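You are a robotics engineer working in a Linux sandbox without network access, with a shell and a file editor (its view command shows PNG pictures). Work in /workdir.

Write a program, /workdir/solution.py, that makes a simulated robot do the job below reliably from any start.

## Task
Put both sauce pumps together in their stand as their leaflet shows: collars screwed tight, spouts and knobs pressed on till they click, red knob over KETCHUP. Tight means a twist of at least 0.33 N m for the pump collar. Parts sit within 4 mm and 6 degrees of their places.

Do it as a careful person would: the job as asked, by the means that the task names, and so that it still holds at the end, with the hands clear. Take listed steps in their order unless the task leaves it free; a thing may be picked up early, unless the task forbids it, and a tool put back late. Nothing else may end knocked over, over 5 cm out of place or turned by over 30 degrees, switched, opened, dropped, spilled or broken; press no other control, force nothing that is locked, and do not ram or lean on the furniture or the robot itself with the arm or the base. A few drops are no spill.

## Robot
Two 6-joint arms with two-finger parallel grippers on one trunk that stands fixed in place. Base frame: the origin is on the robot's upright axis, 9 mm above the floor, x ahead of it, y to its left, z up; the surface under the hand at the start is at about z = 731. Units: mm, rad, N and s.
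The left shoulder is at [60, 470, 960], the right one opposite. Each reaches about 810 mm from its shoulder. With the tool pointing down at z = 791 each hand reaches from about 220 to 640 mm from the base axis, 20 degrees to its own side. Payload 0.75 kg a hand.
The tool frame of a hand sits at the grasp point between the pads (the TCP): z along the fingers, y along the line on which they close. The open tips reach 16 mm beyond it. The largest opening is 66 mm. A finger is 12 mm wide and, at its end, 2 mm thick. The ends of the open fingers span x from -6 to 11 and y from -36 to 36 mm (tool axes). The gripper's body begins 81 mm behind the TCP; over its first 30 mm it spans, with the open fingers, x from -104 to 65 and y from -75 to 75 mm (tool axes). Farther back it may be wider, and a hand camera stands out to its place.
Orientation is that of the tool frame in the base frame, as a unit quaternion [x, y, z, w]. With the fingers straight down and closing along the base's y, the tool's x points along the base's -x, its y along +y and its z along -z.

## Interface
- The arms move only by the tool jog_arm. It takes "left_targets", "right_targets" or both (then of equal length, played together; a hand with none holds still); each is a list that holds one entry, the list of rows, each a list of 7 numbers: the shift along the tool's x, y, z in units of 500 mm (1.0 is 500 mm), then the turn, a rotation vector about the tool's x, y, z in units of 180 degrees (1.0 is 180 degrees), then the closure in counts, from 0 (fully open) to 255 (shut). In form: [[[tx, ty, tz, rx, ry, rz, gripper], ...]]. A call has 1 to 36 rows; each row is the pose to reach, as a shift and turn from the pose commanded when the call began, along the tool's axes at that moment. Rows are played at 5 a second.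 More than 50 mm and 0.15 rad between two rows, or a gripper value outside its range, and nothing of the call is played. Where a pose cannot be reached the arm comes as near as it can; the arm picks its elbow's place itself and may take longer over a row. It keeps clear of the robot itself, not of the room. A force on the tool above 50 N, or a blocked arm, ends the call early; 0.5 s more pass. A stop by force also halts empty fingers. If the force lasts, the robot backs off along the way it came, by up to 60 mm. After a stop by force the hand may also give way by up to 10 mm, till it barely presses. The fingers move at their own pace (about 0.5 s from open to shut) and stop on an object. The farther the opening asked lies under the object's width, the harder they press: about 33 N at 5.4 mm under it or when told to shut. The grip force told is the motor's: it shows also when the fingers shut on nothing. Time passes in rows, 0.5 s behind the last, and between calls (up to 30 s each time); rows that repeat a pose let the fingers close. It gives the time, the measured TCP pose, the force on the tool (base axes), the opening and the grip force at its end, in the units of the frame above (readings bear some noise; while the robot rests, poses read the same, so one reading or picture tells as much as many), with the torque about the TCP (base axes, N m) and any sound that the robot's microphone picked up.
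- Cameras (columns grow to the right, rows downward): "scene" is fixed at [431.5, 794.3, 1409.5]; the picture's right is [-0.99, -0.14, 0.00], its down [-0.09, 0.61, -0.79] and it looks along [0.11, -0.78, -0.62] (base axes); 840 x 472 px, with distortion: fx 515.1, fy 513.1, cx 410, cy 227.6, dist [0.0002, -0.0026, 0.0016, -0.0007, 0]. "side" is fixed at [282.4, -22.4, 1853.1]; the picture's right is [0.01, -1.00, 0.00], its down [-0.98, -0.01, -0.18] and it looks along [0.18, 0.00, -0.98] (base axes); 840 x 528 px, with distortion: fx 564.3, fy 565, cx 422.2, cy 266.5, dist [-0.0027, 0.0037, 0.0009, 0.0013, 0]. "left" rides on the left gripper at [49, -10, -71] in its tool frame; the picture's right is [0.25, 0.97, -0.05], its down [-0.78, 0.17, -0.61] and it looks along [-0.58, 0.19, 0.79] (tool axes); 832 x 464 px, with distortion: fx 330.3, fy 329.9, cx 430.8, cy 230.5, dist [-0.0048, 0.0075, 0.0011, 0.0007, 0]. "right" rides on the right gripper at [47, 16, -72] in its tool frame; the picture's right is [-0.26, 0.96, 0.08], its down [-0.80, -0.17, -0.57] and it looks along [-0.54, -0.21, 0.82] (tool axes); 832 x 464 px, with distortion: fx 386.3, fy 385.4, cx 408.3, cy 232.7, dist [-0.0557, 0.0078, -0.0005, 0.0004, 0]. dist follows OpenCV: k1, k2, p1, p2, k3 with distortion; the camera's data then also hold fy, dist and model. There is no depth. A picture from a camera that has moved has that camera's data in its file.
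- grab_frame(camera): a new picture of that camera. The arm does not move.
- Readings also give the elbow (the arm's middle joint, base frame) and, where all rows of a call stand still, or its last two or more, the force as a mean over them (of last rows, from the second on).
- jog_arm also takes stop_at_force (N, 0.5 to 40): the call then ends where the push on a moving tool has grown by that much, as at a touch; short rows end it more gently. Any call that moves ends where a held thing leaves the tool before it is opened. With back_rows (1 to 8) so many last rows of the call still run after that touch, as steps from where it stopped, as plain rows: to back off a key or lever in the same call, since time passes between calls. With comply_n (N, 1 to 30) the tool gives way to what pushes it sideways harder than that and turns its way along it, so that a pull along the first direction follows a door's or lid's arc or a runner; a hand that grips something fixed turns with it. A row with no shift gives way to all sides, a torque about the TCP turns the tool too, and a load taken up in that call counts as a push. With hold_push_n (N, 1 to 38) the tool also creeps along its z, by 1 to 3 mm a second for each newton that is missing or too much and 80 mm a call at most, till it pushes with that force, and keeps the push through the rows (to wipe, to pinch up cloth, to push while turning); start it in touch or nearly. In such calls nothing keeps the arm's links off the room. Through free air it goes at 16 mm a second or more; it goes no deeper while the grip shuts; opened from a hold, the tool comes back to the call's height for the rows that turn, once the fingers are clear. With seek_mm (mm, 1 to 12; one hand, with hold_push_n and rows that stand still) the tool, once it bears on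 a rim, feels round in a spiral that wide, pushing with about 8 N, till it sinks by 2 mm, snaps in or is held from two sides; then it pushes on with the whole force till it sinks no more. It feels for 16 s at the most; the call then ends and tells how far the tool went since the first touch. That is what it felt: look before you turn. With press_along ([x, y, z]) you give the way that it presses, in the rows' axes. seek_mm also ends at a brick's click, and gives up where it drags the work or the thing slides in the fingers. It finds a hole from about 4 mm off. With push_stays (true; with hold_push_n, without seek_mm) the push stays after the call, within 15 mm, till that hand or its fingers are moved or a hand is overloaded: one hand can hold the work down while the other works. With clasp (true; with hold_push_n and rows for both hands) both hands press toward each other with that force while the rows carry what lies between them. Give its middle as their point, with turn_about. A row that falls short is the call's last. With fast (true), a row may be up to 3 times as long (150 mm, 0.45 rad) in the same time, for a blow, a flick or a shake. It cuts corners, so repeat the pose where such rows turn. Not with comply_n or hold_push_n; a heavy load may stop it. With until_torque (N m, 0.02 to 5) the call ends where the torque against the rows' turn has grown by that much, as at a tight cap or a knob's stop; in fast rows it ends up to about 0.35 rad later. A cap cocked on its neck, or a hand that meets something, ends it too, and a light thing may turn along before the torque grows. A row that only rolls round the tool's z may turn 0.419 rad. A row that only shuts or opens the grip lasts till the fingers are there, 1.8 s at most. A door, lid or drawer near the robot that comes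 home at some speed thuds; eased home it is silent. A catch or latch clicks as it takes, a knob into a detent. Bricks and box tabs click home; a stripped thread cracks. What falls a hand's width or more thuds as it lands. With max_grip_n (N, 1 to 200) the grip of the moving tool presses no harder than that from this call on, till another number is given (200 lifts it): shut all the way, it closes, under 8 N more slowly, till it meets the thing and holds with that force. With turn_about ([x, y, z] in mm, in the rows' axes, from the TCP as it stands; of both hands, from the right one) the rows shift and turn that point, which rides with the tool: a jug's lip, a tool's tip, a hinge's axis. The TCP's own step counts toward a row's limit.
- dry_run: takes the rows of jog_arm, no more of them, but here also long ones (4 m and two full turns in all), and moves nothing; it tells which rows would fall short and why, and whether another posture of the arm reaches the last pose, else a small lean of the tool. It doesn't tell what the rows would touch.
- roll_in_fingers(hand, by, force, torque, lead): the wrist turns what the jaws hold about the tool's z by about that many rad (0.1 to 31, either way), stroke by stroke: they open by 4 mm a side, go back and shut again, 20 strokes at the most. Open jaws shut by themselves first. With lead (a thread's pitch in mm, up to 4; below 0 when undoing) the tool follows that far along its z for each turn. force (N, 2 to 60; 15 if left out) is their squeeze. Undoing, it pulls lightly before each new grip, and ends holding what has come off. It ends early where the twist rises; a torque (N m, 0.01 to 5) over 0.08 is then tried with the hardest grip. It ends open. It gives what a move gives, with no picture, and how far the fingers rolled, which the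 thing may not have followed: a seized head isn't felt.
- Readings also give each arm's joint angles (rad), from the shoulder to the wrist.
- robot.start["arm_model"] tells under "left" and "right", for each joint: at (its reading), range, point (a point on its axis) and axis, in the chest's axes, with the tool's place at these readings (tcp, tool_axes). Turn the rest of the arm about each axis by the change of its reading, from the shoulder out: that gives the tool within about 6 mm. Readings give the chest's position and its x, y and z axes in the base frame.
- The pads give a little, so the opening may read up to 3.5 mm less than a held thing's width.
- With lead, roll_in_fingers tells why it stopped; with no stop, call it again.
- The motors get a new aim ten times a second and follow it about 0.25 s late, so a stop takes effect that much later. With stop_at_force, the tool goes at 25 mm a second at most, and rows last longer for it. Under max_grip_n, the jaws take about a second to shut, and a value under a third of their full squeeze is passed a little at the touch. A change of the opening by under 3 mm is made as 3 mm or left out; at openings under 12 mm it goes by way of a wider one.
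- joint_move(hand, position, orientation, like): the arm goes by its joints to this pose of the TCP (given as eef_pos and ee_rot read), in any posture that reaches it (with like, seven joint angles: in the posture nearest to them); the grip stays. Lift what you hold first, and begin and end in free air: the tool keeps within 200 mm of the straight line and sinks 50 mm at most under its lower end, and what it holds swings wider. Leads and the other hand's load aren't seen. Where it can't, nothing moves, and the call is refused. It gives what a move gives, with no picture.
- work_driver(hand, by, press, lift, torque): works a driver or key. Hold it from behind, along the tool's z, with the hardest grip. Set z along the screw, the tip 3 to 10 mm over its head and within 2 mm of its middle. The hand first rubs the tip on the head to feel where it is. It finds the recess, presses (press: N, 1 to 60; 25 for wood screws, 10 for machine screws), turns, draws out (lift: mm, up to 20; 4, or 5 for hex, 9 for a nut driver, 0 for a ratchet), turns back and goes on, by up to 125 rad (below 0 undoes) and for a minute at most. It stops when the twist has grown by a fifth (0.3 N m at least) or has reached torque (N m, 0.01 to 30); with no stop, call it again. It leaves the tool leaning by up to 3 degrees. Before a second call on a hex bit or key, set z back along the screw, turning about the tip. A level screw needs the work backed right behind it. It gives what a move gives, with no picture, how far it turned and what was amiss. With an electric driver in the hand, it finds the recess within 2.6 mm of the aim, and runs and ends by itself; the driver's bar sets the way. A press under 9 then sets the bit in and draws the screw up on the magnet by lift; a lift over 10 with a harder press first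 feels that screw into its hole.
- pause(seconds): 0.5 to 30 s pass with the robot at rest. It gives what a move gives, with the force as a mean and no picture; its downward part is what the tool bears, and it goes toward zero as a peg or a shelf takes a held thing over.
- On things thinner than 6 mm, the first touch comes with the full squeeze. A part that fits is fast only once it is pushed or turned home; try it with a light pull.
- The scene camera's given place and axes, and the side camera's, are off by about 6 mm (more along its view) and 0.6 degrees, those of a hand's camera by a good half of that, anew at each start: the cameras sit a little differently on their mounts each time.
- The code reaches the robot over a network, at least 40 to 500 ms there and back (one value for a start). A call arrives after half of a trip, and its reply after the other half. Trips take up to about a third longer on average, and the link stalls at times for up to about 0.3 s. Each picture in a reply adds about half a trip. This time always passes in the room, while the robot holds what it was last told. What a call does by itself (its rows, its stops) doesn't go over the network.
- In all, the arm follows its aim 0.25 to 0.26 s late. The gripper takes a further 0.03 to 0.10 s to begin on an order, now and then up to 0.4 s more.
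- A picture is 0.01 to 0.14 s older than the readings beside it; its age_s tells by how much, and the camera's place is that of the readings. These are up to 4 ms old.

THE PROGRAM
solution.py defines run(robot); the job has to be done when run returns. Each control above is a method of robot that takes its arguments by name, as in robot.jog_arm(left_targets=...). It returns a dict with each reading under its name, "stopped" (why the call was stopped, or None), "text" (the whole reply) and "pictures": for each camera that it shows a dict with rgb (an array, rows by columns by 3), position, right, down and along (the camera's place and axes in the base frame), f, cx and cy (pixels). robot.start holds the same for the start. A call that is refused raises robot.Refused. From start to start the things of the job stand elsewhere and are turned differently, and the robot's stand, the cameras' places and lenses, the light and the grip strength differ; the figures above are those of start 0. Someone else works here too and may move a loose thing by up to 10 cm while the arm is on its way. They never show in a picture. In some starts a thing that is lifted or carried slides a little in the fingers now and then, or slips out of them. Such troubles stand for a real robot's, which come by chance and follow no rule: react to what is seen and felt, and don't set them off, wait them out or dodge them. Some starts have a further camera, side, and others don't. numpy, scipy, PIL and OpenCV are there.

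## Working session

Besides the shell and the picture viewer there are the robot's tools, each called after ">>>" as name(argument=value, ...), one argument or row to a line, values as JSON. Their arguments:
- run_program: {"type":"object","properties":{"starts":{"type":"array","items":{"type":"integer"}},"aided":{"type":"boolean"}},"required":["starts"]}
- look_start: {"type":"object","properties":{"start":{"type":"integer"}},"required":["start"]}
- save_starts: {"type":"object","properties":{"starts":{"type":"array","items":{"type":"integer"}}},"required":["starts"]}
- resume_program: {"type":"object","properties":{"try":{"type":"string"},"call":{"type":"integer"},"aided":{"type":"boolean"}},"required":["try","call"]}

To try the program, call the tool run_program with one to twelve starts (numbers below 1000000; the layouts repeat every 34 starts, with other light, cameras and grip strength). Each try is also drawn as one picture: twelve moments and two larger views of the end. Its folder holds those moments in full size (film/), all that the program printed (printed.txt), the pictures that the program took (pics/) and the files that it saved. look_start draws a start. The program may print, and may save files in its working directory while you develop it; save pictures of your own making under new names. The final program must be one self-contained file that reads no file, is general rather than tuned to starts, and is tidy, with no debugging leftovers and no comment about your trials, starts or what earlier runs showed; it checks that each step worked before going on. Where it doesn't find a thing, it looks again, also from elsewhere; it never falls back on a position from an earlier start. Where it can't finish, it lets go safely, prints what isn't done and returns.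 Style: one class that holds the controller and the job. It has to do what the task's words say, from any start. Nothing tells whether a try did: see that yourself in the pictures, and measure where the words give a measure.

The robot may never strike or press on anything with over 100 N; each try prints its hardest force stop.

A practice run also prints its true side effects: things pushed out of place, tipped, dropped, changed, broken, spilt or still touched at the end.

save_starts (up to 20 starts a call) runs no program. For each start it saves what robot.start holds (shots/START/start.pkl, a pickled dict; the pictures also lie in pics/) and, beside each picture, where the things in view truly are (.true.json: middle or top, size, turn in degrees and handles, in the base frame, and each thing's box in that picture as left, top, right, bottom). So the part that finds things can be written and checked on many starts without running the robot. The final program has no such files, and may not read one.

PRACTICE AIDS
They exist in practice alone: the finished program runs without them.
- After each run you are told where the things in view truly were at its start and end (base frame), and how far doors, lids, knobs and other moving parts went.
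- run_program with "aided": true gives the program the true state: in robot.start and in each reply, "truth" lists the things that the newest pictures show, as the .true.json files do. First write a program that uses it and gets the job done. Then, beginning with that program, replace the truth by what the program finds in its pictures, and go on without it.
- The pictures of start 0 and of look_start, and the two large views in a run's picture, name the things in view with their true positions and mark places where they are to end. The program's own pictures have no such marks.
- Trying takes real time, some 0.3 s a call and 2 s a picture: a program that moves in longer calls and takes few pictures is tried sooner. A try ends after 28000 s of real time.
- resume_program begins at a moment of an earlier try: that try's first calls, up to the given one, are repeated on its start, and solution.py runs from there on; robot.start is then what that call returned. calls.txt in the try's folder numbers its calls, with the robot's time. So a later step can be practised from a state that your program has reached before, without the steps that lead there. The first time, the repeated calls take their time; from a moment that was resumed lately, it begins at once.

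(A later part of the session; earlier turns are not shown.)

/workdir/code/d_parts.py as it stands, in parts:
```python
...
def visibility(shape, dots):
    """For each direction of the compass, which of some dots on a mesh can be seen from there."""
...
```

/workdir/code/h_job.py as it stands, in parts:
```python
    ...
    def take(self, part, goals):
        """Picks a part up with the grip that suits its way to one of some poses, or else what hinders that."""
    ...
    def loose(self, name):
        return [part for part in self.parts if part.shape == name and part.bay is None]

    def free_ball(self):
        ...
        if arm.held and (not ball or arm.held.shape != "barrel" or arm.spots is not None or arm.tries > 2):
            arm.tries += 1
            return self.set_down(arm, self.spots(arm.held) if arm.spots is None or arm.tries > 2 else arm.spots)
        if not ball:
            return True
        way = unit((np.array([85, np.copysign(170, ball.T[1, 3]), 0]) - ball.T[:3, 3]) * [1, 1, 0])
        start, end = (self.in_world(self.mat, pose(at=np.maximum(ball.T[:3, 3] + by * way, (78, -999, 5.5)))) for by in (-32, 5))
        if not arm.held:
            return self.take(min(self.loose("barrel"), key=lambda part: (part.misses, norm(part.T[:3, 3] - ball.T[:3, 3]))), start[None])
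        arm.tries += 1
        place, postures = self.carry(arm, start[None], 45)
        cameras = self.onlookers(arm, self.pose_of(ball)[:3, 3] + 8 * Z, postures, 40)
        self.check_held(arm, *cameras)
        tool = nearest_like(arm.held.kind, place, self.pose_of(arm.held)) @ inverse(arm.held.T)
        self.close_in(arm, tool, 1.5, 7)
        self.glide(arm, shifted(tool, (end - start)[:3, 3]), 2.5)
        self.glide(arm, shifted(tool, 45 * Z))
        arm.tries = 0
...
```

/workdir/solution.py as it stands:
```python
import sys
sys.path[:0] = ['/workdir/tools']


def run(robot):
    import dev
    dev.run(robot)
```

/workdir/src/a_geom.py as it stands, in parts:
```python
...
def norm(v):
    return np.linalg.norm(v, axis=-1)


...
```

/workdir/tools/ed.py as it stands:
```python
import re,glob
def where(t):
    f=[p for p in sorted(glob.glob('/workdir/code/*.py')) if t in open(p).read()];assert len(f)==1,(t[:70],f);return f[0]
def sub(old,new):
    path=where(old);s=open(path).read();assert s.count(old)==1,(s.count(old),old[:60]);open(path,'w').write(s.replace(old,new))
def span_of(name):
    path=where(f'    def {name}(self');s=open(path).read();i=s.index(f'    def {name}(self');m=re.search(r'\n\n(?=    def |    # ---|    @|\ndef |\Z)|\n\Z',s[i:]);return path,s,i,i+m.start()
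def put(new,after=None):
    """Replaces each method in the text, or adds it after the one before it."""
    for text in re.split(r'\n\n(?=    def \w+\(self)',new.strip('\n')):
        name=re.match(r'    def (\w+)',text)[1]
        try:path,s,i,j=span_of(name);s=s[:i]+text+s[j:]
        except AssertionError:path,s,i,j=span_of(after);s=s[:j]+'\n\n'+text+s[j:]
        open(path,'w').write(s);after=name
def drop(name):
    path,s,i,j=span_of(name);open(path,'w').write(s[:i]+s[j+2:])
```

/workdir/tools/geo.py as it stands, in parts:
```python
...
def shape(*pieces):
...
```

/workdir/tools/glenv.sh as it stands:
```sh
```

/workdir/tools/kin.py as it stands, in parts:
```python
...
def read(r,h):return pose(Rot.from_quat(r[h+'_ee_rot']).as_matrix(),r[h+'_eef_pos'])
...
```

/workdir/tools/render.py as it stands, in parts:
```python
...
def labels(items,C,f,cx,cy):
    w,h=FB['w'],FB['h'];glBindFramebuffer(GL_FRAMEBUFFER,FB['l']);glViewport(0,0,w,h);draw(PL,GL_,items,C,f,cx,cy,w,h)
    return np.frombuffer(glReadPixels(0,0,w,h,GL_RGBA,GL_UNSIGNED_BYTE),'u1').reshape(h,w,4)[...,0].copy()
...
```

```bash
cd /workdir && cat code/e_know.py
```

```text
# -------------------------------------------------------------------------------------------------- the job

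FAINT, PLAIN = .2, .45
HASTY, THOROUGH = 1, 14
TIGHT, VERY_TIGHT = .42, .6
PASSING, SLIDING = (.2, .2, .2, .6, .6, .6), (.6, 2.6, .6, .8, .25, .8)


class PumpAssembly:
    """Knows where things are, moves the arms and does the job.

    All that has a place is a frame in one tree: parts hang from the mat, from the part that they sit in or from a
    hand. One Kalman filter holds these frames, the common scale of the parts and the offsets of the joints.
    A step that goes wrong raises RuntimeError and is tried again from what is then seen.
    """

    def __init__(self, robot):
        self.robot, self.net, self.random = robot, load_net(), np.random.default_rng(0)
        self.frames, self.parts, self.views, self.arms, self.cameras, self.seated = [], [], [], [], {}, {}
        self.offsets, self.moves = np.r_[-.03, np.zeros(12)], 0
        self.balances, self.surveyed, self.troubled, self.wanted = {}, False, False, None
        self.P = np.diag(np.r_[.04, np.tile([.6, .5, .6, 1.7, 1.7, 4], 2) * DEG] ** 2)
        self.mat = self.add_frame(None, np.eye(4), np.zeros(6), "mat")
        self.stand = self.add_part(STAND, (0, 0, .2, .7, .7, 0))
        self.landmarks = [self.mat] + [self.add_frame(self.mat, np.eye(4), (0, 0, 0, 1.5, 1.5, 0), f"holder{number}")
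                                       for number in range(len(HOLDERS))]
        self.add_frame(self.mat, pose(about(Y, .52), (165, 0, 0)), shape="leaflets")
        for number, hand in enumerate(HANDS):
            self.arms.append(Record(hand=hand, shoulder=np.array([60., 470 * SIDE[hand], 960]), opening=WIDE_OPEN,
                                    slot=slice(1 + 6 * number, 7 + 6 * number), trim=np.zeros(6),
                                    parked=np.array([-.1 * SIDE[hand], -.45, 1.95, 0, 1.25, 0]), aim=None,
                                    in_step=False, held=None, squeeze=FULL_SQUEEZE, last_opening=WIDE_OPEN))
        self.note(robot.start)
        for arm, other in zip(self.arms, self.arms[::-1]):
            arm.other, arm.last_seen = other, arm.reading
            arm.tool = self.add_frame(None, np.eye(4), PASSING, arm=arm)
            arm.fingers = [self.add_frame(arm.tool, np.eye(4), shape="finger") for _ in range(2)]
            arm.mount = inverse(arm.reading) @ camera_pose(robot.start["pictures"][arm.hand])
            self.cameras[arm.hand] = self.add_frame(arm.tool, arm.mount, (.35, .35, .35, 3, 3, 4))
        for name, picture in robot.start["pictures"].items():
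            self.balances[name] = white_balance(picture["rgb"])
            if name not in HANDS:
                self.cameras[name] = self.add_frame(None, camera_pose(picture), (.5, .5, .5, 7, 7, 7))

    # ------------------------------------------------------------------------------------- where things are

    @property
    def scale(self):
        return np.exp(self.offsets[0])

    def add_frame(self, parent, T, spread=None, shape=None, arm=None):
        frame = Record(parent=parent, T=T, shape=shape, arm=arm, slot=None, known=True, number=len(self.frames),
                       scales=shape not in (None, "finger"))
        self.frames.append(frame)
        if spread is not None:
            frame.slot, self.P = slice(len(self.P), len(self.P) + 6), np.pad(self.P, (0, 6))
            self.loosen(frame, spread)
        return frame

    def add_part(self, kind, spread):
        part = self.add_frame(self.mat, np.eye(4), spread, kind.name)
        vars(part).update(kind=kind, known=kind is STAND, bay=None, fit=None, doubted=False, home=False,
                          clicked=False, picks=0, misses=0, missed=[], shunned=0, red=.3)
        self.parts.append(part)
        return part

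    def blur(self, frame, spread):
        """Makes a frame more unsure by a spread (degrees, mm); a held part turns about the grip."""
        root = np.diag(np.multiply(spread, [DEG] * 3 + [1] * 3))
        if frame.scales and frame.parent and frame.parent.arm:
            root[3:, :3] = skew(TIPS / 2 - frame.T[:3, 3]) @ root[:3, :3]
        self.P[frame.slot, frame.slot] += root @ root.T

    def loosen(self, frame, spread, keep=0.):
        """Makes a frame as unsure as the spread says, keeping a share of what was known."""
        self.P[frame.slot] *= keep
        self.P[:, frame.slot] *= keep
        self.blur(frame, np.multiply(spread, np.sqrt(1 - keep ** 2)))

    def size(self, frame):
        return self.scale if frame and frame.scales else 1

    def angles(self, arm):
        return arm.q + self.offsets[arm.slot]

    def base_of(self, frame):
        if frame.parent:
            return self.pose_of(frame.parent)
        return links(frame.arm.shoulder, self.angles(frame.arm))[3] if frame.arm else np.eye(4)

    def pose_of(self, frame):
        return self.base_of(frame) @ stretched(frame.T, self.size(frame.parent))

    def in_world(self, frame, T):
        return self.pose_of(frame) @ stretched(T, self.size(frame))

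    def in_frame(self, frame, W):
        return stretched(inverse(self.pose_of(frame)) @ W, 1 / self.size(frame))

    def hang(self, part, parent, spread):
        part.T, part.parent = self.in_frame(parent, self.pose_of(part)), parent
        self.loosen(part, spread)

    def twists(self, frame):
        """How a frame turns and shifts, about the origin, with each of the filter's unknowns."""
        J, base = self.twists(frame.parent) if frame.parent else np.zeros((6, len(self.P))), self.base_of(frame)
        R, shift = base[:3, :3], base[:3, :3] @ frame.T[:3, 3] * self.size(frame.parent)
        if frame.arm:
            J[:, frame.arm.slot] = joint_twists(frame.arm.shoulder, self.angles(frame.arm))
        if frame.parent and frame.parent.scales:
            J[3:, 0] += shift
        if frame.slot:
            J[:, frame.slot] = np.block([[R, 0 * R], [skew(base[:3, 3] + shift) @ R, R * self.size(frame.parent)]])
        return J

    def belief(self):
        return self.offsets, [frame.T for frame in self.frames], self.P.copy()

    def believe(self, belief, step=None):
        self.offsets, poses, self.P = belief[0], belief[1], belief[2].copy()
        for frame, T in zip(self.frames, poses):
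            frame.T = nudged(T, step[frame.slot]) if frame.slot and step is not None else T
        if step is not None:
            self.offsets = self.offsets + step[:len(self.offsets)]

    # ---------------------------------------------------------------------------------------------- looking

    def in_sight(self, view):
        """The frames that a view may show, and their meshes and poses in its camera."""
        to_camera, frames, items = inverse(self.pose_of(view.camera)), [], []
        for frame in self.frames:
            if frame.shape and frame.known and (view.moves == self.moves or not frame.parent or not frame.parent.arm):
                shape, M = MESHES[frame.shape], scaled(to_camera @ self.pose_of(frame), self.size(frame))
                middle = apply(M, shape.middle)
                if (np.abs(middle[:2]) < middle[2] * view.centre * 1.1 / view.focal + 1.7 * shape.radius).all():
                    frames.append(frame)
                    items.append((shape, M))
        return frames, items

    def fit(self, views, wanted, shaken=False):
        """Fits all that is unsure to the outlines of some frames; gives (points matched, points due) for each.

        The sides of a long part count only as far as its ends match too.
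        """
        start, step, numbers = self.belief(), np.zeros(len(self.P)), {frame.number for frame in wanted}
        if shaken:
            step = self.random.multivariate_normal(step, self.P, check_valid="ignore", method="eigh")
            self.believe(start, step)
        for cooling in .55 ** np.arange(12):
            H, g, widest, tally = np.zeros_like(self.P), np.zeros_like(step), 0, np.zeros((len(self.frames), 4))
            for view in views:
                frames, items = self.in_sight(view)
                which = [k for k, frame in enumerate(frames) if frame.number in numbers
                         and (frame.shape != "finger" or frame.parent is view.camera.parent)]
                edge, C = outline(items, view.focal, 9, which), self.pose_of(view.camera)
                slope = np.c_[edge.normal, -(edge.normal * edge.P[:, :2]).sum(1) / edge.P[:, 2]] @ C[:3, :3].T
                zoom = view.focal / edge.P[:, 2]
                rows = np.c_[np.cross(apply(C, edge.P), slope), slope] * zoom[:, None]
                spread, moves, camera = np.zeros(len(rows)), {}, self.twists(view.camera)
                for k in np.unique(edge.item):
                    A, own = self.twists(frames[k]) - camera, edge.item == k
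                    A[3:, 0] -= C[:3, :3] @ items[k][1][:3, 3] * frames[k].scales
                    spread[own], moves[k] = np.sqrt(np.abs((rows[own] @ (A @ self.P @ A.T) * rows[own]).sum(1))), A
                spread, grain = np.minimum(spread, 25) * cooling, np.hypot(.6, .2 * zoom)
                offset, trust, hidden = edge_offsets(view, edge, 2.5 * spread + 4 * grain)
                weight = trust / (1 + (offset / (1.5 * grain + 1.2 * spread)) ** 2) ** 2 / (grain ** 2 + spread ** 2 / 10)
                for k, A in moves.items():
                    own = edge.item == k
                    terms = np.c_[rows[own], offset[own], grain[own]]
                    S = terms.T @ (terms * weight[own, None]) * 25 / (25 + own.sum())
                    S -= np.outer(S[7], S[7]) / (S[7, 7] + 6)
                    H, g = H + A.T @ S[:6, :6] @ A, g + A.T @ S[:6, 6]
                    marks, M = own & ~hidden & [(trust > 0) & (np.abs(offset) < 2 * grain), own], items[k][1]
                    ends = (np.abs((edge.P - M[:3, 3]) @ M[:3, 1]) > 90 * self.scale ** 2) & (frames[k].shape in LONG)
                    tally[frames[k].number] += np.r_[marks, marks & ends].sum(1)
                    widest = max(widest, np.median(spread[own] / grain[own]))
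            P = np.linalg.solve(np.eye(len(H)) + self.P @ H, self.P)
            step = P @ (g + H @ step)
            self.believe(start, step)
            if widest < .6 and cooling < 1:
                break
        self.P, (matched, due, ends_matched, ends_due) = (P + P.T) / 2, tally.T
        return np.c_[np.minimum(matched, 2.5 * due * (ends_matched + 1) / (ends_due + 1)), due]

    def take_in(self, pictures):
        """Corrects what is known by new pictures, and notes which parts do not show where they should."""
        views = [develop(self.net, picture) for picture in pictures.values()]
        for view, name in zip(views, pictures):
            view.camera, view.moves = self.cameras[name], self.moves
        wanted, fingers = self.landmarks + self.parts, []
        for arm in self.arms:
            if arm.hand in pictures:
                self.note_pose(arm, camera_pose(pictures[arm.hand]) @ inverse(arm.mount), arm.q)
            keep, arm.last_seen = np.exp(-span(arm.last_seen, arm.reading) / 150), arm.reading
            arm.tool.T = nudged(np.eye(4), gap(np.eye(4), arm.tool.T) * keep)
            self.loosen(arm.tool, PASSING, keep)
            for finger, side in zip(arm.fingers, (np.eye(4), MIRROR)):
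                finger.T = side @ pose(at=Y * arm.width / 2)
            fingers += arm.fingers * (not self.surveyed)
        start, tries = self.belief(), []
        while len(tries) < (2 if self.surveyed else 12) and not any(found.quality > .62 for found in tries):
            matched, due = self.fit(views, wanted + fingers, bool(tries)).T
            quality = sum(matched[frame.number] for frame in wanted) / (sum(due[frame.number] for frame in wanted) + 10)
            tries.append(Record(quality=quality, belief=self.belief(), matched=matched, due=due))
            self.believe(start)
        best = max(tries, key=lambda found: found.quality)
        for part in self.parts:
            whole = [other.number for other in self.parts if other is part or part is self.stand and other.bay is not None]
            matched, due = best.matched[whole].sum(), best.due[whole].sum()
            part.fit = matched / due if due >= (90 if part is self.stand else 20) else None
        amiss = [part.number for part in self.parts if part.fit is not None and part.fit < .3]
        if amiss and self.surveyed:
            self.fit(views, [frame for frame in wanted if frame.number not in amiss])
        elif best.quality > .4 or self.surveyed:
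            self.believe(best.belief)
        else:
            return 0
        for view in views:
            view.camera = Record(parent=self.mat, T=self.in_frame(self.mat, self.pose_of(view.camera)), slot=None,
                                 arm=None)
        self.views = self.views[-11:] + views
        return best.quality

    def pictures(self, *cameras):
        taken = {name: self.listen(self.robot.grab_frame(camera=name))["pictures"][name] for name in cameras}
        return {name: dict(picture, rgb=cv2.transform(picture["rgb"], self.balances[name])) for name, picture in taken.items()}

    def look(self, *cameras):
        """Takes pictures in; a loose part that does not show at its place is followed if it plainly stands nearby."""
        self.take_in(self.pictures(*cameras))
        for part in self.parts * self.surveyed:
            if part.parent is self.mat and part.bay is None and part.fit is not None:
                was, belief, part.doubted = part.T, self.belief(), part.fit < FAINT
                if part.doubted and self.find(part, self.views[-len(cameras):], HASTY) > PLAIN and part.flat:
                    part.doubted = span(part.T, was, 300 * (part is self.stand)) > 150
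                if part.doubted:
                    self.believe(belief)
                    part.known, part.fit = True, 0

    def inspect(self, part, *cameras):
        """Looks at a part and tells whether it may be there; where it shows badly, poses farther off are tried."""
        def score(poses):
            return likeness(part.kind, self.in_frame(self.mat, self.in_world(part.parent, poses)), views)

        self.look(*cameras)
        views, loose = self.views[-len(cameras):], part.parent is self.mat
        if part.fit is not None and part.fit < PLAIN:
            tries, former = [(part.fit, self.belief())], score(part.T)
            play = .5 if part.parent.shape == "barrel" else 4
            self.loosen(part, (2.5, 12, 2.5, 5, 1, 5) if part.parent.arm else (5, 5, 8, play, play, 1 if loose else 4))
            start = self.belief()
            poses = nudged(part.T, 1.5 * self.random.multivariate_normal(np.zeros(6), self.P[part.slot, part.slot], 1000))
            slides = np.outer(range(-100, 101, 20) if part.shape in LONG else [0], Y)
            for part.T in [*part.T @ pose(at=slides), *poses[np.argsort(-score(poses))[:4]]]:
                matched, due = self.fit(views, [part])[part.number]
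                if matched > max(PLAIN, part.fit + .15) * (due + 5) and score(part.T) > former - .1:
                    tries.append((matched / (due + 5), self.belief()))
                self.believe(start)
            part.fit, best = max(tries, key=lambda found: found[0])
            self.believe(best)
        return part.fit is None or part.fit > FAINT or not loose and score(part.T) > .3

    def gauge(self, plunger, views):
        """Finds how high a plunger stands in its barrel by fits from several heights, as the rod's sides match at any."""
        self.loosen(plunger, (2, 2, 2, .5, .5, 3))
        start, tries = self.belief(), []
        for plunger.T in shifted(plunger.T, np.outer(np.arange(0, 31, 5) + plunger.kind.seat[2] - plunger.T[2, 3], Z)):
            matched, due = self.fit(views, [plunger])[plunger.number]
            tries.append((matched - due / 4, matched / max(due, 20), self.belief()))
            self.believe(start)
        _, plunger.fit, best = max(tries, key=lambda found: found[0])
        self.believe(best)

    def ground(self, points, margin=0):
        """The height of the mat or the table under points of the mat's frame."""
        return np.where((np.abs(points[..., :2] + (19.9, 0)) + margin < (159.9, 410.2)).all(-1), 0, TABLE_Z)

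    def unexplained(self, kind, view):
        """A view without those labels of a kind of part that known parts explain, and with the depth of what is built."""
        worth, labels, C, (frames, items) = kind.worth, view.labels.copy(), view.camera.T, self.in_sight(view)
        rows, columns = np.nonzero(worth[labels] > .5)
        rays, taken = rays_through(view, rows, columns), np.zeros_like(labels)
        landing = apply(C, rays * -C[2, 3] / np.minimum(rays @ C[2, :3], -.01)[:, None])
        taken[rows, columns] = cast([item for item in items if worth[item[0].labels].max() > .5], rays)[1]
        taken = (cv2.dilate(taken, np.ones((9, 9)))[rows, columns] > 0) | (np.abs(landing[:, :2] + (40, 0)) > (350, 620)).any(1)
        labels[rows[taken], columns[taken]] = BEYOND
        border = cv2.morphologyEx(labels, cv2.MORPH_GRADIENT, np.ones((5, 5)))[rows, columns] > 0
        hints = self.random.permutation(np.flatnonzero(border & ~taken))[::2][:40]
        pieces = np.searchsorted(kind.pieces, ALIKE[labels[rows[hints], columns[hints]]])
        sights = np.c_[0 * rays + C[:3, 3], rays @ C[:3, :3].T, labels[rows, columns]][~taken]
        grid = np.mgrid[4:labels.shape[0]:8, 4:labels.shape[1]:8]
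        built = [item for frame, item in zip(frames, items) if frame is self.stand or getattr(frame, "bay", None) is not None]
        coarse = cast(built, rays_through(view, *grid.reshape(2, -1)))[0].reshape(grid[0].shape).astype("f")
        depth = np.where(worth[labels] > .5, *(
            cv2.resize(grown(coarse, None), labels.shape[::-1], interpolation=cv2.INTER_NEAREST)
            for grown in (cv2.dilate, cv2.erode)))
        labels[np.isin(labels, STAND.shape.labels) & (worth[labels] < 0)] = L.room
        return Record(**{**vars(view), "labels": labels, "depth": depth}, sights=sights, hints=rays[hints, :2], pieces=pieces)

    def scatter(self, kind, sights, count):
        """Random poses of a kind of part, each on a line of sight that shows its label; the first ones rest on the ground."""
        origin, ray, label = np.split(self.random.choice(sights, count), [3, 6], axis=1)
        leans = self.random.normal(size=(count, 3)) * self.random.choice([.15, .4, 1.5], (count, 1))
        leans[:1200] = 0
        poses = pose(turn(leans) @ about(Z, self.random.uniform(0, 2 * np.pi, count))) @ self.random.choice(kind.rests, count)
        poses = shifted(poses, -apply(poses, kind.corners.reshape(-1, 3))[..., 2:].min(1) * Z)
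        dot = kind.dots[(self.random.random((count, len(kind.dots))) + (kind.names == label)).argmax(1)]
        dot, fall = (poses @ pose(at=dot))[:, :3, 3], np.minimum(ray[:, 2:], -.02)
        level = np.where(np.arange(count) < 900, self.ground(origin + ray * (dot - origin)[:, 2:] / fall),
                         TABLE_Z + 140 * self.random.random(count) ** 2)
        return shifted(poses, origin + ray * (level[:, None] + (dot - origin)[:, 2:]) / fall - dot)

    def guesses(self, kind, views, effort=THOROUGH):
        """Place by place, likely poses (in the mat's frame) of a kind of part among the pixels that nothing known explains."""
        def score(poses):
            points = apply(poses, kind.corners.reshape(-1, 3)[::3])
            rests = np.interp((points[..., 2] - self.ground(points)).min(1), [-30, -2, 3, 20],
                              [-1, 0, 0, -.4 if kind.name == "ball" else -.05])
            return likeness(kind, poses, views) + coverage(kind, poses, views) + rests * len(views)

        def climb(poses):
            for size in .7 ** np.arange(9):
                steps = self.random.normal(0, size, (len(poses), 16, 6)) * np.repeat([.25, 1 + kind.shape.radius / 9], 3)
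                steps[:, 0], steps[:, 2::2] = 0, steps[:, 2::2] * [.2, .2, 1, 1, 1, .2]
                tries = nudged(poses[:, None] @ middle, steps) @ inverse(middle)
                scores = score(tries.reshape(-1, 4, 4)).reshape(len(poses), -1)
                poses = tries[np.arange(len(poses)), scores.argmax(1)][np.argsort(-scores.max(1))]
                poses = distinct(kind, poses, .3, int(5 + 14 * effort * size ** 2))
            return poses

        views, effort = [self.unexplained(kind, view) for view in views], max(round(effort / len(views)), 1)
        sights, middle = np.concatenate([view.sights for view in views]), pose(at=kind.dots.mean(0))
        if len(sights) < 12:
            return
        berths = [self.berth(kind, bay) for bay in kind.bays]
        poses = np.r_[self.scatter(kind, sights, 1500 * effort),
                      [self.in_frame(self.mat, self.in_world(berth.host, berth.T)) for berth in berths]]
        poses, turned = poses[np.argsort(-score(poses))], turned_round(kind, kind.rests)
        quarters = (middle @ pose(Rotation.create_group("O").as_matrix()) @ inverse(middle))[:24 * (effort > 1)]
        for _ in range(4):
            best = climb(distinct(kind, poses[:99 * effort], .4, 12 * effort))
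            foot = ((best[0] - turned) @ middle)[:, :3, 3] * [1, 1, 0] + apply(best[0], kind.shape.V)[:, 2].min() * Z
            near = climb(np.r_[shifted(turned, foot), best, best[0] @ quarters])
            scores = score(near)
            yield near[scores > max(.9 * scores[0], .3)]
            poses = poses[np.argsort(norm(((poses - best[0]) @ middle)[:, :2, 3]) < 50, kind="stable")]

    def find(self, part, views, effort=THOROUGH):
        """Seeks a part in some views, anywhere but in mid-air; tells how well it fits there.

        A hollow part has the same outline upside down, so that is believed only if it fits much better.
        """
        self.hang(part, self.mat, np.zeros(6))
        former, part.known, tries = [part.T] if part.known else [], False, [(0, part.T)]
        for poses in itertools.chain([former], self.guesses(part.kind, views, effort)):
            for part.T in poses:
                for _ in range(2):
                    part.known = True
                    self.loosen(part, (5, 5, 6, 3, 3, 2.5))
                    matched, due = self.fit(views, [part])[part.number]
                    lower = shifted(self.pose_of(part), np.outer([-4, -8, -12], Z))
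                    if matched > .3 * (due + 15) and self.clearance(part, lower, self.obstacles(part), 1) < 0:
                        tries.append((matched / (due + 15), part.T))
                    if not .15 < matched / (due + 15) < .75:
                        break
            part.known = False
            if max(found[0] for found in tries) > .6 and (poses is not former or effort == HASTY):
                break
        doubt = .18 if part.shape in HOLLOW else .05
        part.fit, part.T = max(tries, key=lambda found: found[0] - doubt * (found[1][2, 2] < -.5))
        part.known = bool(part.fit > 0)
        self.lay(part, 1.5)
        if part.known and part.kind.name == "knob":
            part.red = self.redness(part, L.knob)
        return part.fit

    def lay(self, part, slack):
        """Takes a loose part not to sink into the ground, and to rest flat on it if it nearly does."""
        kind, points = part.kind, apply(part.T, part.kind.shape.V)
        sunk = (self.ground(points, 6) - points[:, 2]).max()
        part.T, part.flat = shifted(part.T, max(sunk - 1.2 * (kind.name != "ball"), 0) * Z), False
        middle = apply(part.T, kind.shape.middle)
        if kind.name == "ball":
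            part.T, part.flat = pose(at=middle - kind.shape.middle), sunk > -3
            return self.loosen(part, (0, 0, 0, slack, slack, 1))
        if kind.turns == ROUND:
            part.T = part.T @ pose(about(Z, np.arctan2(part.T[2, 1], part.T[2, 0])))
        for up in kind.rests[:2, 2, :3] if kind.name == "spout" else [*kind.rests[:, 2, :3], -Z]:
            flat = swung(part.T, aligning(part.T[:3, :3] @ up, Z), middle)
            air, rocking = apply(flat, kind.shape.V)[:, 2].min() - self.ground(middle), .3 if abs(up[2]) > .99 else 1
            if part.T[2, :3] @ up > .9 and span(flat, part.T, max(kind.shape.radius, 40)) < 3.5 and abs(air) < 3:
                part.T, part.flat = shifted(flat, -air * Z), True
                return self.loosen(part, (rocking, rocking, slack, slack, slack, .5))
        return self.loosen(part, (2.5, 2.5, 1.5 * slack, slack, slack, 1))

    def redness(self, frame, label, side=0):
        """How red the pixels with a label are on a frame, or on its one side."""
        colours = [np.zeros((0, 3))]
        for view in self.views:
            rows, columns = np.nonzero(view.labels == label)
            rays, M = rays_through(view, rows, columns), inverse(self.in_frame(frame, self.pose_of(view.camera)))
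            depth, _, owner = cast([(MESHES[frame.shape], M)], rays)
            colours.append(view.rgb[rows, columns][(owner == 0) & (apply(inverse(M), rays * depth[:, None])[:, 1] * side >= 0)])
        red, green, _ = np.concatenate(colours).T
        return np.median((red - green) / (red + green + 1)) if len(red) else 0
```

```bash
cd /workdir && sed -n 1,40p code/a_geom.py; cat code/d_parts.py; cat code/z_end.py; cat tools/build.py
```

```text
"""Puts two sauce pumps together in their stand with a two-armed robot.

A small convolutional net names the piece of a part that each pixel shows. Meshes of the parts are fitted to
these maps, which gives the poses of the parts, of what is in the hands and of the hands themselves.
Lengths are in mm, angles in rad, and poses are 4 x 4 matrices.
"""
import base64
import contextlib
import io
import itertools
import lzma
from types import SimpleNamespace as Record

import cv2
import numpy as np
from scipy.spatial.transform import Rotation

# ---------------------------------------------------------------------------------------------------- poses

X, Y, Z = np.eye(3)
DEG = np.pi / 180


def norm(v):
    return np.linalg.norm(v, axis=-1)


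def unit(v):
    return np.asarray(v, float) / (norm(v)[..., None] + 1e-12)


def turn(vector):
    """Rotation matrices from rotation vectors."""
    vector = np.array(vector, float)
    return Rotation.from_rotvec(vector.reshape(-1, 3)).as_matrix().reshape(vector.shape + (3,))


def turn_vector(R):
    """Rotation vectors from rotation matrices or poses."""
    return Rotation.from_matrix(R[..., :3, :3].reshape(-1, 3, 3).copy()).as_rotvec().reshape(R.shape[:-2] + (3,))
# ------------------------------------------------------------------------------------------------ the parts

TABLE_Z, ROUND = -10, 24
COMPASS = about(Z, 2.4 * np.arange(96)) @ about(Y, np.arccos(np.linspace(-.99, .99, 96))) @ Z


def solid(z0, z1, outer=0, inner=-9999, at=(0, 0), half=(0, 0)):
    """What lies between two heights and between two distances from a rectangle."""
    return Record(at=np.array([*at, (z0 + z1) / 2], "f"), half=np.array([*half, (z1 - z0) / 2], "f"),
                  inner=inner, outer=outer)


def distance_to(body, points):
    def corner(a, b):
        return np.hypot(np.maximum(a, 0), np.maximum(b, 0)) + np.minimum(np.maximum(a, b), 0)

    x, y, z = (np.abs(points[..., k] - body.at[k]) - body.half[k] for k in range(3))
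    radius = corner(x, y)
    return corner(np.maximum(radius - body.outer, body.inner - radius), z)


SOLIDS = {
    "stand": [solid(0, 84.2, half=(59.4, 111.8)), solid(0, 11.5, 0, -2.9, (TRAY_X, 0), (31.6, 107)),
              solid(0, 8.1, at=(-32.6, 0), half=(92, 111.8))],
    "mat": [solid(0, height, outer, at=(x, y)) for x, y, outer, _, height in HOLDERS],
    "ground": [solid(-99, -1.5, at=(-19.9, 0), half=(159.9, 410.2)), solid(-999, TABLE_Z - 1.5, half=(999, 999))],
    "leaflets": [solid(0, 315, at=(95, 0), half=(105, 480))],
    "platform": [solid(0, 838, half=(205, 720))],
    "pan": [solid(0, 14, 5, 2.1, half=(21.5, 95)), solid(0, 3, 4, half=(21.5, 95))],
    "grate": [solid(0, 16, 0, -2.5, half=(21.5, 94.5)), solid(8, 16, half=(21.5, 94.5))],
    "jar": [solid(0, 92, 7, 4.4, half=(43, 38)), solid(0, 3, 6, half=(43, 38))],
    "lid": [solid(6, 8.1, half=(52, 47)), solid(0, 6, 0, -2, half=(45.5, 40.5)),
            solid(8, 24.6, 18.9, at=(NECK_X, 0)), solid(8, 22.5, 10.4, at=(SOCKET_X, 0))],
    "barrel": [solid(0, 85, 13.7), solid(85, 95, 17.5, 12)],
    "ball": [solid(0, 16, 7.5)],
    "spring": [solid(0, 50, 10)],
    "plunger": [solid(0, 13, 10.3), solid(13, 73, 5.9)],
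    "collar": [solid(0, 26.5, 24.4)],
    "knob": [solid(0, 15, 13.9), solid(15, 30, 21)],
    "spout": [solid(14.3, 33, 8.5), solid(0, 52, 4.65), solid(47.6, 57, 4.65, at=(-30, 0), half=(26, 0)),
              solid(33.7, 50, 4.65, at=(-62, 0))],
}


def grips(point, width, azimuths=(0,), tilts=range(-170, 181, 10), banks=(0,), beyond=8, lowest=-99, cost=0, play=9):
    """Grips that pinch a part at a point, with the tips so far beyond it but not under a lowest height.

    Each is (pose of the tips in the part, the jaws' gap on the way there and when shut, cost); the angles are in degrees.
    """
    found = []
    for azimuth, tilt, bank in itertools.product(azimuths, tilts, banks):
        T = pose(tool_axes(azimuth * DEG, tilt * DEG, bank * DEG), point) @ pose(at=beyond * Z)
        rise = max(lowest - T[2, 3] + 5 * abs(T[2, 0]), 0)
        for extra, more in ((play, 0), (.6 * play, .8))[:1 + (play > 6)]:
            found.append((shifted(T, rise * Z), (min(width + 2 * extra, WIDE_OPEN), width), cost + more))
    return found


def edge_grips(x, y, thickness):
    """Grips on both faces of a flat part at a point of its edge."""
    found = grips((np.hypot(x, y), 0, thickness / 2), thickness, (90,), range(-60, 61, 15), (90,), beyond=3, cost=4, play=6)
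    return [(pose(about(Z, np.arctan2(y, x))) @ tips, *rest) for tips, *rest in found]


def resting(shape, ups):
    """Poses in which a mesh touches the ground over the origin, each with one of some directions pointing up."""
    return np.array([pose(R, -(R @ shape.middle) * [1, 1, 0] - (shape.V @ R[2]).min() * Z)
                     for R in (aligning(np.array(up, float), Z) for up in ups)])


def visibility(shape, dots):
    """For each direction of the compass, which of some dots on a mesh can be seen from there."""
    found = []
    for way in COMPASS:
        M = pose(aligning(way, -Z), 250 * Z) @ pose(at=-shape.middle)
        points = apply(M, dots)
        found.append(cast([(shape, M)], points / points[:, 2:])[0] > points[:, 2] - .5)
    return np.array(found)


def part_kind(name, host, seat, mouth, drop, turns, ups, holds, pushes=()):
    """What is known of a kind of part.

    It belongs at a seat in its host. On the way down it first meets the assembly at the height of its mouth
    above that seat, and it is let go at the height of its drop. It looks the same so many times in a turn about
    z, and it can rest with any of the ups pointing up. It is carried with one of the holds and put in with up to its
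    force, after which it may stand proud by some mm; a push fit is then pressed home with one of the pushes.
    """
    shape, random = MESHES[name], np.random.default_rng(0)
    likes = pose(about(Z, np.arange(turns) * 2 * np.pi / turns))
    flips = {"ball": np.arange(0, 71, 10), "spring": np.array([0, 180])}.get(name, np.zeros(1))
    likes = (likes[:, None] @ swung(np.eye(4), about(Y, -flips * DEG), shape.middle)).reshape(-1, 4, 4)
    corners = shape.V[shape.F]
    area = norm(np.cross(corners[:, 1] - corners[:, 0], corners[:, 2] - corners[:, 0]))
    share = area / np.bincount(shape.labels, area)[shape.labels] ** .7
    face = np.searchsorted(np.cumsum(share), (np.arange(96) + .5) / 96 * share.sum())
    dots = (corners[face] * random.dirichlet([1, 1, 1], 96)[..., None]).sum(1)
    cloud = (corners[:, None] * random.dirichlet([.4] * 3, (len(corners), 24))[..., None]).sum(2).reshape(-1, 3)
    cloud = cloud[np.unique((cloud / (3 + shape.radius / 6)).round(), True, axis=0)[1]]
    pieces = np.unique(ALIKE[shape.labels])
    extremes = [V[(V @ COMPASS[::3].T).argmax(0)] for V in (corners[ALIKE[shape.labels] == piece].reshape(-1, 3) for piece in pieces)]
    worth = np.full(256, .3 if name == "stand" else -.15)
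    worth[[L.room, L.mat]], worth[[L.robot, BEYOND]], worth[np.isin(ALIKE, ALIKE[shape.labels])] = -1, 0, .6
    holds, pushes = (Record(**dict(zip(("tips", "jaws", "costs"), map(np.array, zip(*rows))))) if rows else None
                     for rows in (holds, pushes))
    return Record(name=name, host=host, seat=np.array(seat, float), mouth=mouth, drop=drop, turns=turns, likes=likes,
                  proud={"plunger": 36, "collar": 15, "knob": 9, "spout": 10}.get(name, 2.6),
                  force={"plunger": 35, "knob": 7, "spout": 7}.get(name, 0),
                  bays=(0,) if name in ("pan", "grate") else (1, -1), rests=resting(shape, ups), shape=shape,
                  worth=worth, pieces=pieces, corners=np.array(extremes), dots=dots, names=shape.labels[face], visible=visibility(shape, dots), cloud=cloud, holds=holds, pushes=pushes)


LEANS, BELOW, AROUND = range(-70, 71, 5), range(115, 246, 5), range(0, 360, 15)
TIPPED = [(*side, rise) for side in ((1, 0), (-1, 0), (0, 1), (0, -1)) for rise in (.85, .5)]
KINDS = {kind.name: kind for kind in (
    part_kind("pan", "stand", (TRAY_X, 0, 8.2), 3.3, 0, 2, [Z, -Z, X],
              sum((grips((-25.1, y, 10), 2.8, (90, 270), LEANS, lowest=5.5, cost=abs(y) / 15, play=5)
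                   for y in (-40, -20, 0, 20, 40)), grips((0, 98.6, 10), 2.8, (0, 180), LEANS, lowest=5.5, cost=6, play=5))
              + sum((grips((0, y, 6), 53, (90, 270), beyond=3, cost=3, play=6) for y in (-30, 0, 30)), [])
              + edge_grips(21, 0, 14)),
    part_kind("grate", "pan", (0, 0, 3.3), 10.7, 5, 2, [Z, -Z, X],
              sum((grips((0, y, 13), 43, (90, 270), LEANS, lowest=8, cost=abs(y) / 10, play=5)
                   + grips((0, y, 6), 43, (90, 270), BELOW, beyond=4, play=5) for y in (-40, -20, 0, 20, 40)), [])
              + sum((grips((0, y, 13), 43, (90, 270), LEANS[::2], lowest=6, cost=12, play=5) for y in (-82, 82)), [])
              + grips((20.2, 0, 2), 2.5, (90, 270), BELOW, beyond=2, cost=4, play=5)
              + edge_grips(18, 0, 16)),
    part_kind("jar", "stand", (0, BAY_Y, 8.2), 76, 0, 2, [Z, X, Y],
              grips((48.8, 0, 87), 2.4, (90, 270), LEANS, lowest=80.5, play=6)
              + grips((0, 43.8, 87), 2.4, (0, 180), LEANS, lowest=80.5, play=6)),
    part_kind("lid", "jar", (0, 0, 86.3), 6, 0, 1, [Z],
              grips((NECK_X, 0, 19), 37.4, AROUND, range(-40, 61, 10), beyond=7, lowest=10.5)
              + sum((grips((x, y, -1.3), 2, (0, 180), BELOW, beyond=3, play=6) for x in (-20, 0, 20) for y in (39.5, -39.5)), [])
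              + edge_grips(0, 39, 8) + edge_grips(0, -39, 8) + edge_grips(45, 0, 8) + edge_grips(-46, 0, 8)),
    part_kind("barrel", "lid", (NECK_X, 0, -60.4), 85, 7, ROUND, [Z, (1, 0, .046), -Z],
              grips((0, 0, 90), 35, beyond=9, lowest=81) + grips((0, 0, 90), 35, beyond=2, cost=4)),
    part_kind("ball", "barrel", (0, 0, 6.7), 91, 91, ROUND, [Z],
              sum((grips((x, 0, 8), 16, tilts=(0,), beyond=2.5, cost=4 + x * x, play=4) for x in (0, 2.8, -2.8)),
                  grips((0, 0, 8), 16, tilts=(0,), beyond=5.5))),
    part_kind("spring", "barrel", (0, 0, 8.3), 86.7, 60, ROUND, [Z, X],
              grips((0, 0, 41), 20, beyond=7.5) + grips((0, 0, 41), 20, beyond=2.5, cost=4, play=4)),
    part_kind("plunger", "barrel", (0, 0, 58.4), 36.6, 0, ROUND, [Z, (1, 0, -.075)],
              grips((0, 0, 58), 11.8, beyond=9) + grips((0, 0, 50), 11.8, beyond=5.5, cost=1)
              + grips((0, 0, 7), 20.6, beyond=2.5, cost=4, play=4),
              sum((grips((0, 0, 63), 11.8, tilts=(tilt,), cost=abs(tilt - 52) / 4) for tilt in range(0, 71, 5)), [])),
    part_kind("collar", "lid", (NECK_X, 0, 12.3), 59, 8, ROUND, [Z, X, -Z],
              grips((0, 0, 15), 48.6, beyond=8)),
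    part_kind("knob", "plunger", (0, 0, 60), 13, 2, ROUND, [Z, X, -Z, (.9, 0, .43)],
              grips((0, 0, 21), 42, beyond=8),
              grips((3, 0, 0), 0, tilts=range(10, 61, 10), beyond=0, lowest=31, play=0)),
    part_kind("spout", "lid", (SOCKET_X, 0, 8.2), 14.3, 2, 1, [(.08, 1, -.035), (.08, -1, -.035), Z],
              sum((grips((x, 0, 52.3), 9.3, banks=(90, -90), beyond=3.8, cost=5, play=7) for x in (-20, -40)),
                  grips((0, 0, 26), 17, AROUND, range(-90, 91, 10), beyond=6.5)
                  + grips((0, 0, 26), 17, (70, 90, 110, 250, 270, 290), (-85, -60, 60, 85), beyond=2.5, cost=4, play=4)),
              sum((grips((6.5, 0, 0), 9.3, (azimuth,), (tilt,), beyond=0, lowest=35.7, cost=abs(azimuth) / 3 + 70 / tilt, play=6)
                   for azimuth in range(-20, 21, 5) for tilt in range(20, 81, 10)), [])),
)}
LONG, HIDDEN, HOLLOW = ("pan", "grate"), ("ball", "spring"), ("pan", "grate", "jar", "collar")
STAND = part_kind("stand", "mat", (0, 0, 0), 0, 0, 1, [Z], ())


def nearest_like(kind, W, like, scale=1):
    """Of the poses in which a part looks as at W, the one that is turned most like another."""
    if kind.name == "ball":
        return shifted(like, apply(W - like, kind.shape.middle * scale))
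    poses = W @ stretched(kind.likes, scale)
    W = poses[(poses[:, :3, :3] * like[:3, :3]).sum((1, 2)).argmax()]
    return W @ pose(about(Z, heading(inverse(W) @ like))) if kind.turns == ROUND else W


def turned_round(kind, rests):
    """Some poses of a part, each turned about z by steps until it looks the same again."""
    return np.array([pose(about(Z, azimuth * DEG)) @ rest for rest in rests
                     for azimuth in range(0, 360 // kind.turns if abs(rest[2, 2]) > .99 else 360, 30)])


def distinct(kind, poses, apart, most):
    """The first few of some poses of a part that differ by more than an angle, or by a like shift."""
    found, middle, ball = [], pose(at=kind.dots.mean(0)), kind.name == "ball"
    while len(poses) and len(found) < most:
        found.append(poses[0])
        twins = poses[0] @ kind.likes[:1 if ball else None] @ middle
        turned = np.einsum("aij,bij->ab", poses[:, :3, :3], twins[:, :3, :3]).max(1) < 1 + 2 * np.cos(apart)
        poses = poses[turned & (not ball) | (norm((poses @ middle - twins[0])[:, :3, 3]) > 30 * apart)]
    return np.array(found)


def likeness(kind, poses, views):
    """How well the labels in some views agree with a part at each of some poses in the mat's frame."""
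    total = 0
    for view in views:
        M = inverse(view.camera.T) @ poses
        points = apply(M, kind.dots)
        rows, columns = pixels_at(view, flattened(points))
        found, clear = view.labels[rows, columns], points[..., 2] < view.depth[rows, columns] + 4
        front = clear & kind.visible[((inverse(M)[..., :3, 3] - kind.shape.middle) @ COMPASS.T).argmax(-1)]
        total = (total + (kind.worth[found] * clear).sum(-1) / (clear.sum(-1) + 2)
                 + .6 * (front & (found == kind.names)).sum(-1) / (front.sum(-1) + 1))
    return total


def coverage(kind, poses, views):
    """How well a part at each of some poses covers the hints in some views: pixels on the borders of its labels."""
    total, ways = 0, about(Z, np.arange(12) * np.pi / 6)[:, :2, 0].T.astype("f")
    for view in views:
        points = apply(inverse(view.camera.T) @ poses[:, None], kind.corners).astype("f")
        nearest = points[..., 2].min(2)[:, view.pieces]
        outside = (view.hints @ ways - (flattened(points) @ ways).max(2)[:, view.pieces]).max(2) * nearest
        shows = (nearest > 15) & (nearest < view.depth[pixels_at(view, view.hints)] + 4)
        total = total + (shows / (1 + outside.clip(0) / (1 + kind.shape.radius / 25))).sum(1) / 40
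    return total


def backed(T, by, rise=1):
    """A tool pose drawn back along the fingers and, by the rise, along z, but not along the line on which they close."""
    up = Z - T[..., :3, 1] * T[..., 2, 1:2]
    return shifted(T, unit(rise * up * np.sign(.3 - T[..., 2, 2:3]) - T[..., :3, 2]) * by)



def run(robot):
    PumpAssembly(robot).run()


"""python tools/build.py [NET] -> /workdir/build/sol.py"""
import sys,glob,os,lzma,base64,numpy as np
sys.path.insert(0,'/workdir/tools');os.makedirs('/workdir/build',exist_ok=True)
if len(sys.argv)>1:
    import train
    _,ints,sc=train.quantise(np.load(f'/workdir/data/{sys.argv[1]}.npy'))
    raw=b''.join(sc[2*k].tobytes()+sc[2*k+1].tobytes()+q.tobytes() for k,q in enumerate(ints))
    t=base64.b85encode(lzma.compress(raw,lzma.FORMAT_XZ,filters=[dict(id=lzma.FILTER_LZMA2,preset=9|lzma.PRESET_EXTREME,lc=0,lp=0,pb=0)])).decode()
    open('/workdir/build/weights.txt','w').write('WEIGHTS = """\n'+'\n'.join(t[i:i+120] for i in range(0,len(t),120))+'\n"""\n')
s=''.join(open(f).read() for f in sorted(glob.glob('/workdir/code/*.py')))
open('/workdir/build/sol.tmp','w').write(s+(open('/workdir/build/weights.txt').read() if os.path.exists('/workdir/build/weights.txt') else ''));os.replace('/workdir/build/sol.tmp','/workdir/build/sol.py')
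compile(s,'sol','exec');print(s.count('\n'),'lines',os.path.getsize('/workdir/build/sol.py'),'bytes')
open('/workdir/build/final.py','w').write(''.join(l for l in open('/workdir/build/sol.py') if 'self.robot.say(' not in l))
```

```bash
cd /workdir && . tools/env.sh && python - <<'E'
import ast,re,collections
src=open('build/final.py').read();code=src.split('\nWEIGHTS = ')[0]
print('long lines:',collections.Counter(min(len(l)//10*10,200) for l in code.split('\n') if len(l)>=120))
for i,l in enumerate(code.split('\n'),1):
    if len(l)>132:print(i,len(l),l.strip()[:90])
t=ast.parse(code)
words=collections.Counter(re.findall(r'\w+',code))
for n in ast.walk(t):
    if isinstance(n,ast.FunctionDef):
        if words[n.name]<2 and n.name!='__init__':print('unused def',n.name)
        st={x.id for x in ast.walk(n) if isinstance(x,ast.Name) and isinstance(x.ctx,ast.Store)}|{a.arg for a in n.args.args}
        ld={x.id for x in ast.walk(n) if isinstance(x,ast.Name) and isinstance(x.ctx,ast.Load)}
        u=st-ld-{'_','self'}
        if u:print('unused in',n.name,u)
for n in t.body:
    if isinstance(n,ast.Assign):
        for x in ast.walk(n):
            if isinstance(x,ast.Name) and isinstance(x.ctx,ast.Store) and words[x.id]<2:print('unused global',x.id)
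sa={x.attr for x in ast.walk(t) if isinstance(x,ast.Attribute) and isinstance(x.ctx,ast.Store)}|{k.arg for x in ast.walk(t) if isinstance(x,ast.Call) and getattr(x.func,'id',getattr(x.func,'attr',''))in('Record','update') for k in x.keywords if k.arg}
la={x.attr for x in ast.walk(t) if isinstance(x,ast.Attribute) and isinstance(x.ctx,ast.Load)}
print('attrs never read',sa-la)
print([l.strip() for l in code.split('\n') if re.search(r'open\(|truth|say\(|print\(|class ',l)])
print([l.strip()[:100] for l in code.split('\n') if '#' in l and '----' not in l])
E
sed -n 41,318p code/a_geom.py | grep -n '"""' | cut -c1-160; cat code/b_sight.py | head -60
```

```text
long lines: Counter({120: 68, 130: 5, 180: 1})
644 134 extremes = [V[(V @ COMPASS[::3].T).argmax(0)] for V in (corners[ALIKE[shape.labels] == pie
653 184 worth=worth, pieces=pieces, corners=np.array(extremes), dots=dots, names=shape.labels[face
2221 137 return self.take(min(self.loose("barrel"), key=lambda part: (part.misses, norm(part.T[:3, 
attrs never read set()
['class PumpAssembly:', 'print("Trouble:", str(trouble)[:80])', 'print("The hands could not be taken clear.")', 'print("Not done: " + ", ".join(kind.name for kind, _ in left) if left else "Both pumps are put together.")']
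[]
8:    """Rotation matrices about a unit axis."""
18:    """The shortest rotation that takes direction a to direction b."""
34:    """Points taken through a pose or a stack of poses."""
57:    """The pose turned about its own origin by step[:3] and shifted by step[3:]."""
62:    """The step that nudges A to B."""
68:    """How far apart two poses are, with the turn counted at a lever."""
74:    """The turn about z that comes nearest to a rotation."""
89:    """Vertices, faces and face labels of the skin over a row of closed rings."""
99:    """A profile of (radius, z) swept round a rectangle of the given half sizes; radius None is its middle."""
112:    """A closed pipe along a path of (x, z)."""
122:    """Joins pieces and lists the edges that may show as an outline or as a border between two labels."""
158:    """The finger on the tool's +y side, with its pad at y = 0."""
222:    """Depth, label and item number of what each ray (x, y, 1) hits first; an item is (mesh, pose in the camera)."""
247:    """Visible points on the borders between labels, every few pixels, with the labels inside and outside."""
# ------------------------------------------------------------------------------------------------- pictures

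CHANNELS = (32, 48, 80, 96, 96)
COLOUR_MIX = np.array([[1.4, 8, 0], [1.4, -8, -8], [1.4, 0, 8]], "f")
ROOM_GREY = np.array([174., 171, 164])
BEYOND = 255


def load_net():
    """The net's layers as (weights, bias); the weights are stored as whole steps."""
    shapes = [(48, 32), (288, 32)]
    for a, b in zip(CHANNELS, CHANNELS[1:]):
        shapes += [(4 * a, b), (9 * b, b), (9 * b, b)]
    for a, b in zip(CHANNELS[::-1], CHANNELS[-2::-1]):
        shapes += [(a, b), (9 * b, b)]
    data, layers = io.BytesIO(lzma.decompress(base64.b85decode("".join(WEIGHTS.split())))), []
    for rows, columns in shapes + [(32, len(LABELS))]:
        step, bias = np.frombuffer(data.read(4 * columns), "<f2").astype("f").reshape(2, -1)
        layers.append((np.frombuffer(data.read(rows * columns), "i1").reshape(rows, columns) * step, bias))
    return layers


def segment(net, rgb):
    """The label of each pixel of an upright picture."""
    layers = iter(net)

    def relu(x):
        return np.maximum(x, 0)

    def mix(x):
        weights, bias = next(layers)
        return (x.reshape(-1, len(weights)) @ weights + bias).reshape(*x.shape[:2], -1)

    def convolve(x):
        (weights, bias), (h, w, c) = next(layers), x.shape
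        flat, y = np.pad(x, ((1, 2), (1, 1), (0, 0))).reshape(-1, c), np.tile(bias, (h * (w + 2), 1))
        for k, tap in enumerate(weights.reshape(9, c, -1)):
            y += flat[k // 3 * (w + 2) + k % 3:][:len(y)] @ tap
        return y.reshape(h, w + 2, -1)[:, :w]

    height, width = rgb.shape[:2]
    x = np.pad(rgb, ((0, -height % 32), (0, -width % 32), (0, 0)), "edge").astype("f")
    x = np.pad((np.sqrt(x / 255) - .62) @ COLOUR_MIX, ((1, 1), (1, 1), (0, 0)))
    x, finer = relu(convolve(relu(mix(np.lib.stride_tricks.sliding_window_view(x, (4, 4, 3))[::2, ::2])))), []
    for _ in CHANNELS[1:]:
        finer.append(x)
        x = relu(mix(x.reshape(x.shape[0] // 2, 2, x.shape[1] // 2, -1).swapaxes(1, 2)))
        x = relu(x + convolve(relu(convolve(x))))
    while finer:
        x = relu(finer.pop() + cv2.resize(mix(relu(x)), None, fx=2, fy=2))
        x = x + convolve(x)
    return cv2.resize(mix(x), None, fx=2, fy=2).argmax(2)[:height, :width].astype("u1")


def camera_pose(picture):
    axes = np.transpose([picture["right"], picture["down"], picture["along"]])
    return pose(turn(turn_vector(axes)), picture["position"])


def white_balance(rgb):
```

```bash
cd /workdir && . tools/env.sh && python - <<'E'
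from ed import *
sub("""    extremes = [V[(V @ COMPASS[::3].T).argmax(0)] for V in (corners[ALIKE[shape.labels] == piece].reshape(-1, 3) for piece in pieces)]
""","""    extremes = [V[(V @ COMPASS[::3].T).argmax(0)]
                for V in (corners[ALIKE[shape.labels] == piece].reshape(-1, 3) for piece in pieces)]
""")
sub("""dots=dots, names=shape.labels[face], visible=visibility(shape, dots), cloud""","""dots=dots, names=shape.labels[face],
                  visible=visibility(shape, dots), cloud""")
sub("""            return self.take(min(self.loose("barrel"), key=lambda part: (part.misses, norm(part.T[:3, 3] - ball.T[:3, 3]))), start[None])
""","""            barrel = min(self.loose("barrel"), key=lambda part: (part.misses, norm(part.T[:3, 3] - ball.T[:3, 3])))
            return self.take(barrel, start[None])
""")
E
python tools/build.py && mock_ 12 && cp build/final.py solution.py && python -c "
import ast;ast.parse(open('/workdir/solution.py').read());print('parses')" && cp solution.py bak/final_044.py && rm -rf bak/code_044 && cp -r code bak/code_044 && md5sum solution.py
```

```text
2310 lines 687220 bytes
12: lost spout alone:pan alone:spout OK calls 366 time 947 plans spout:17 | picks 21 hindr 
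parses
528b3c0f8a648930b865e84e5b982580  solution.py
```

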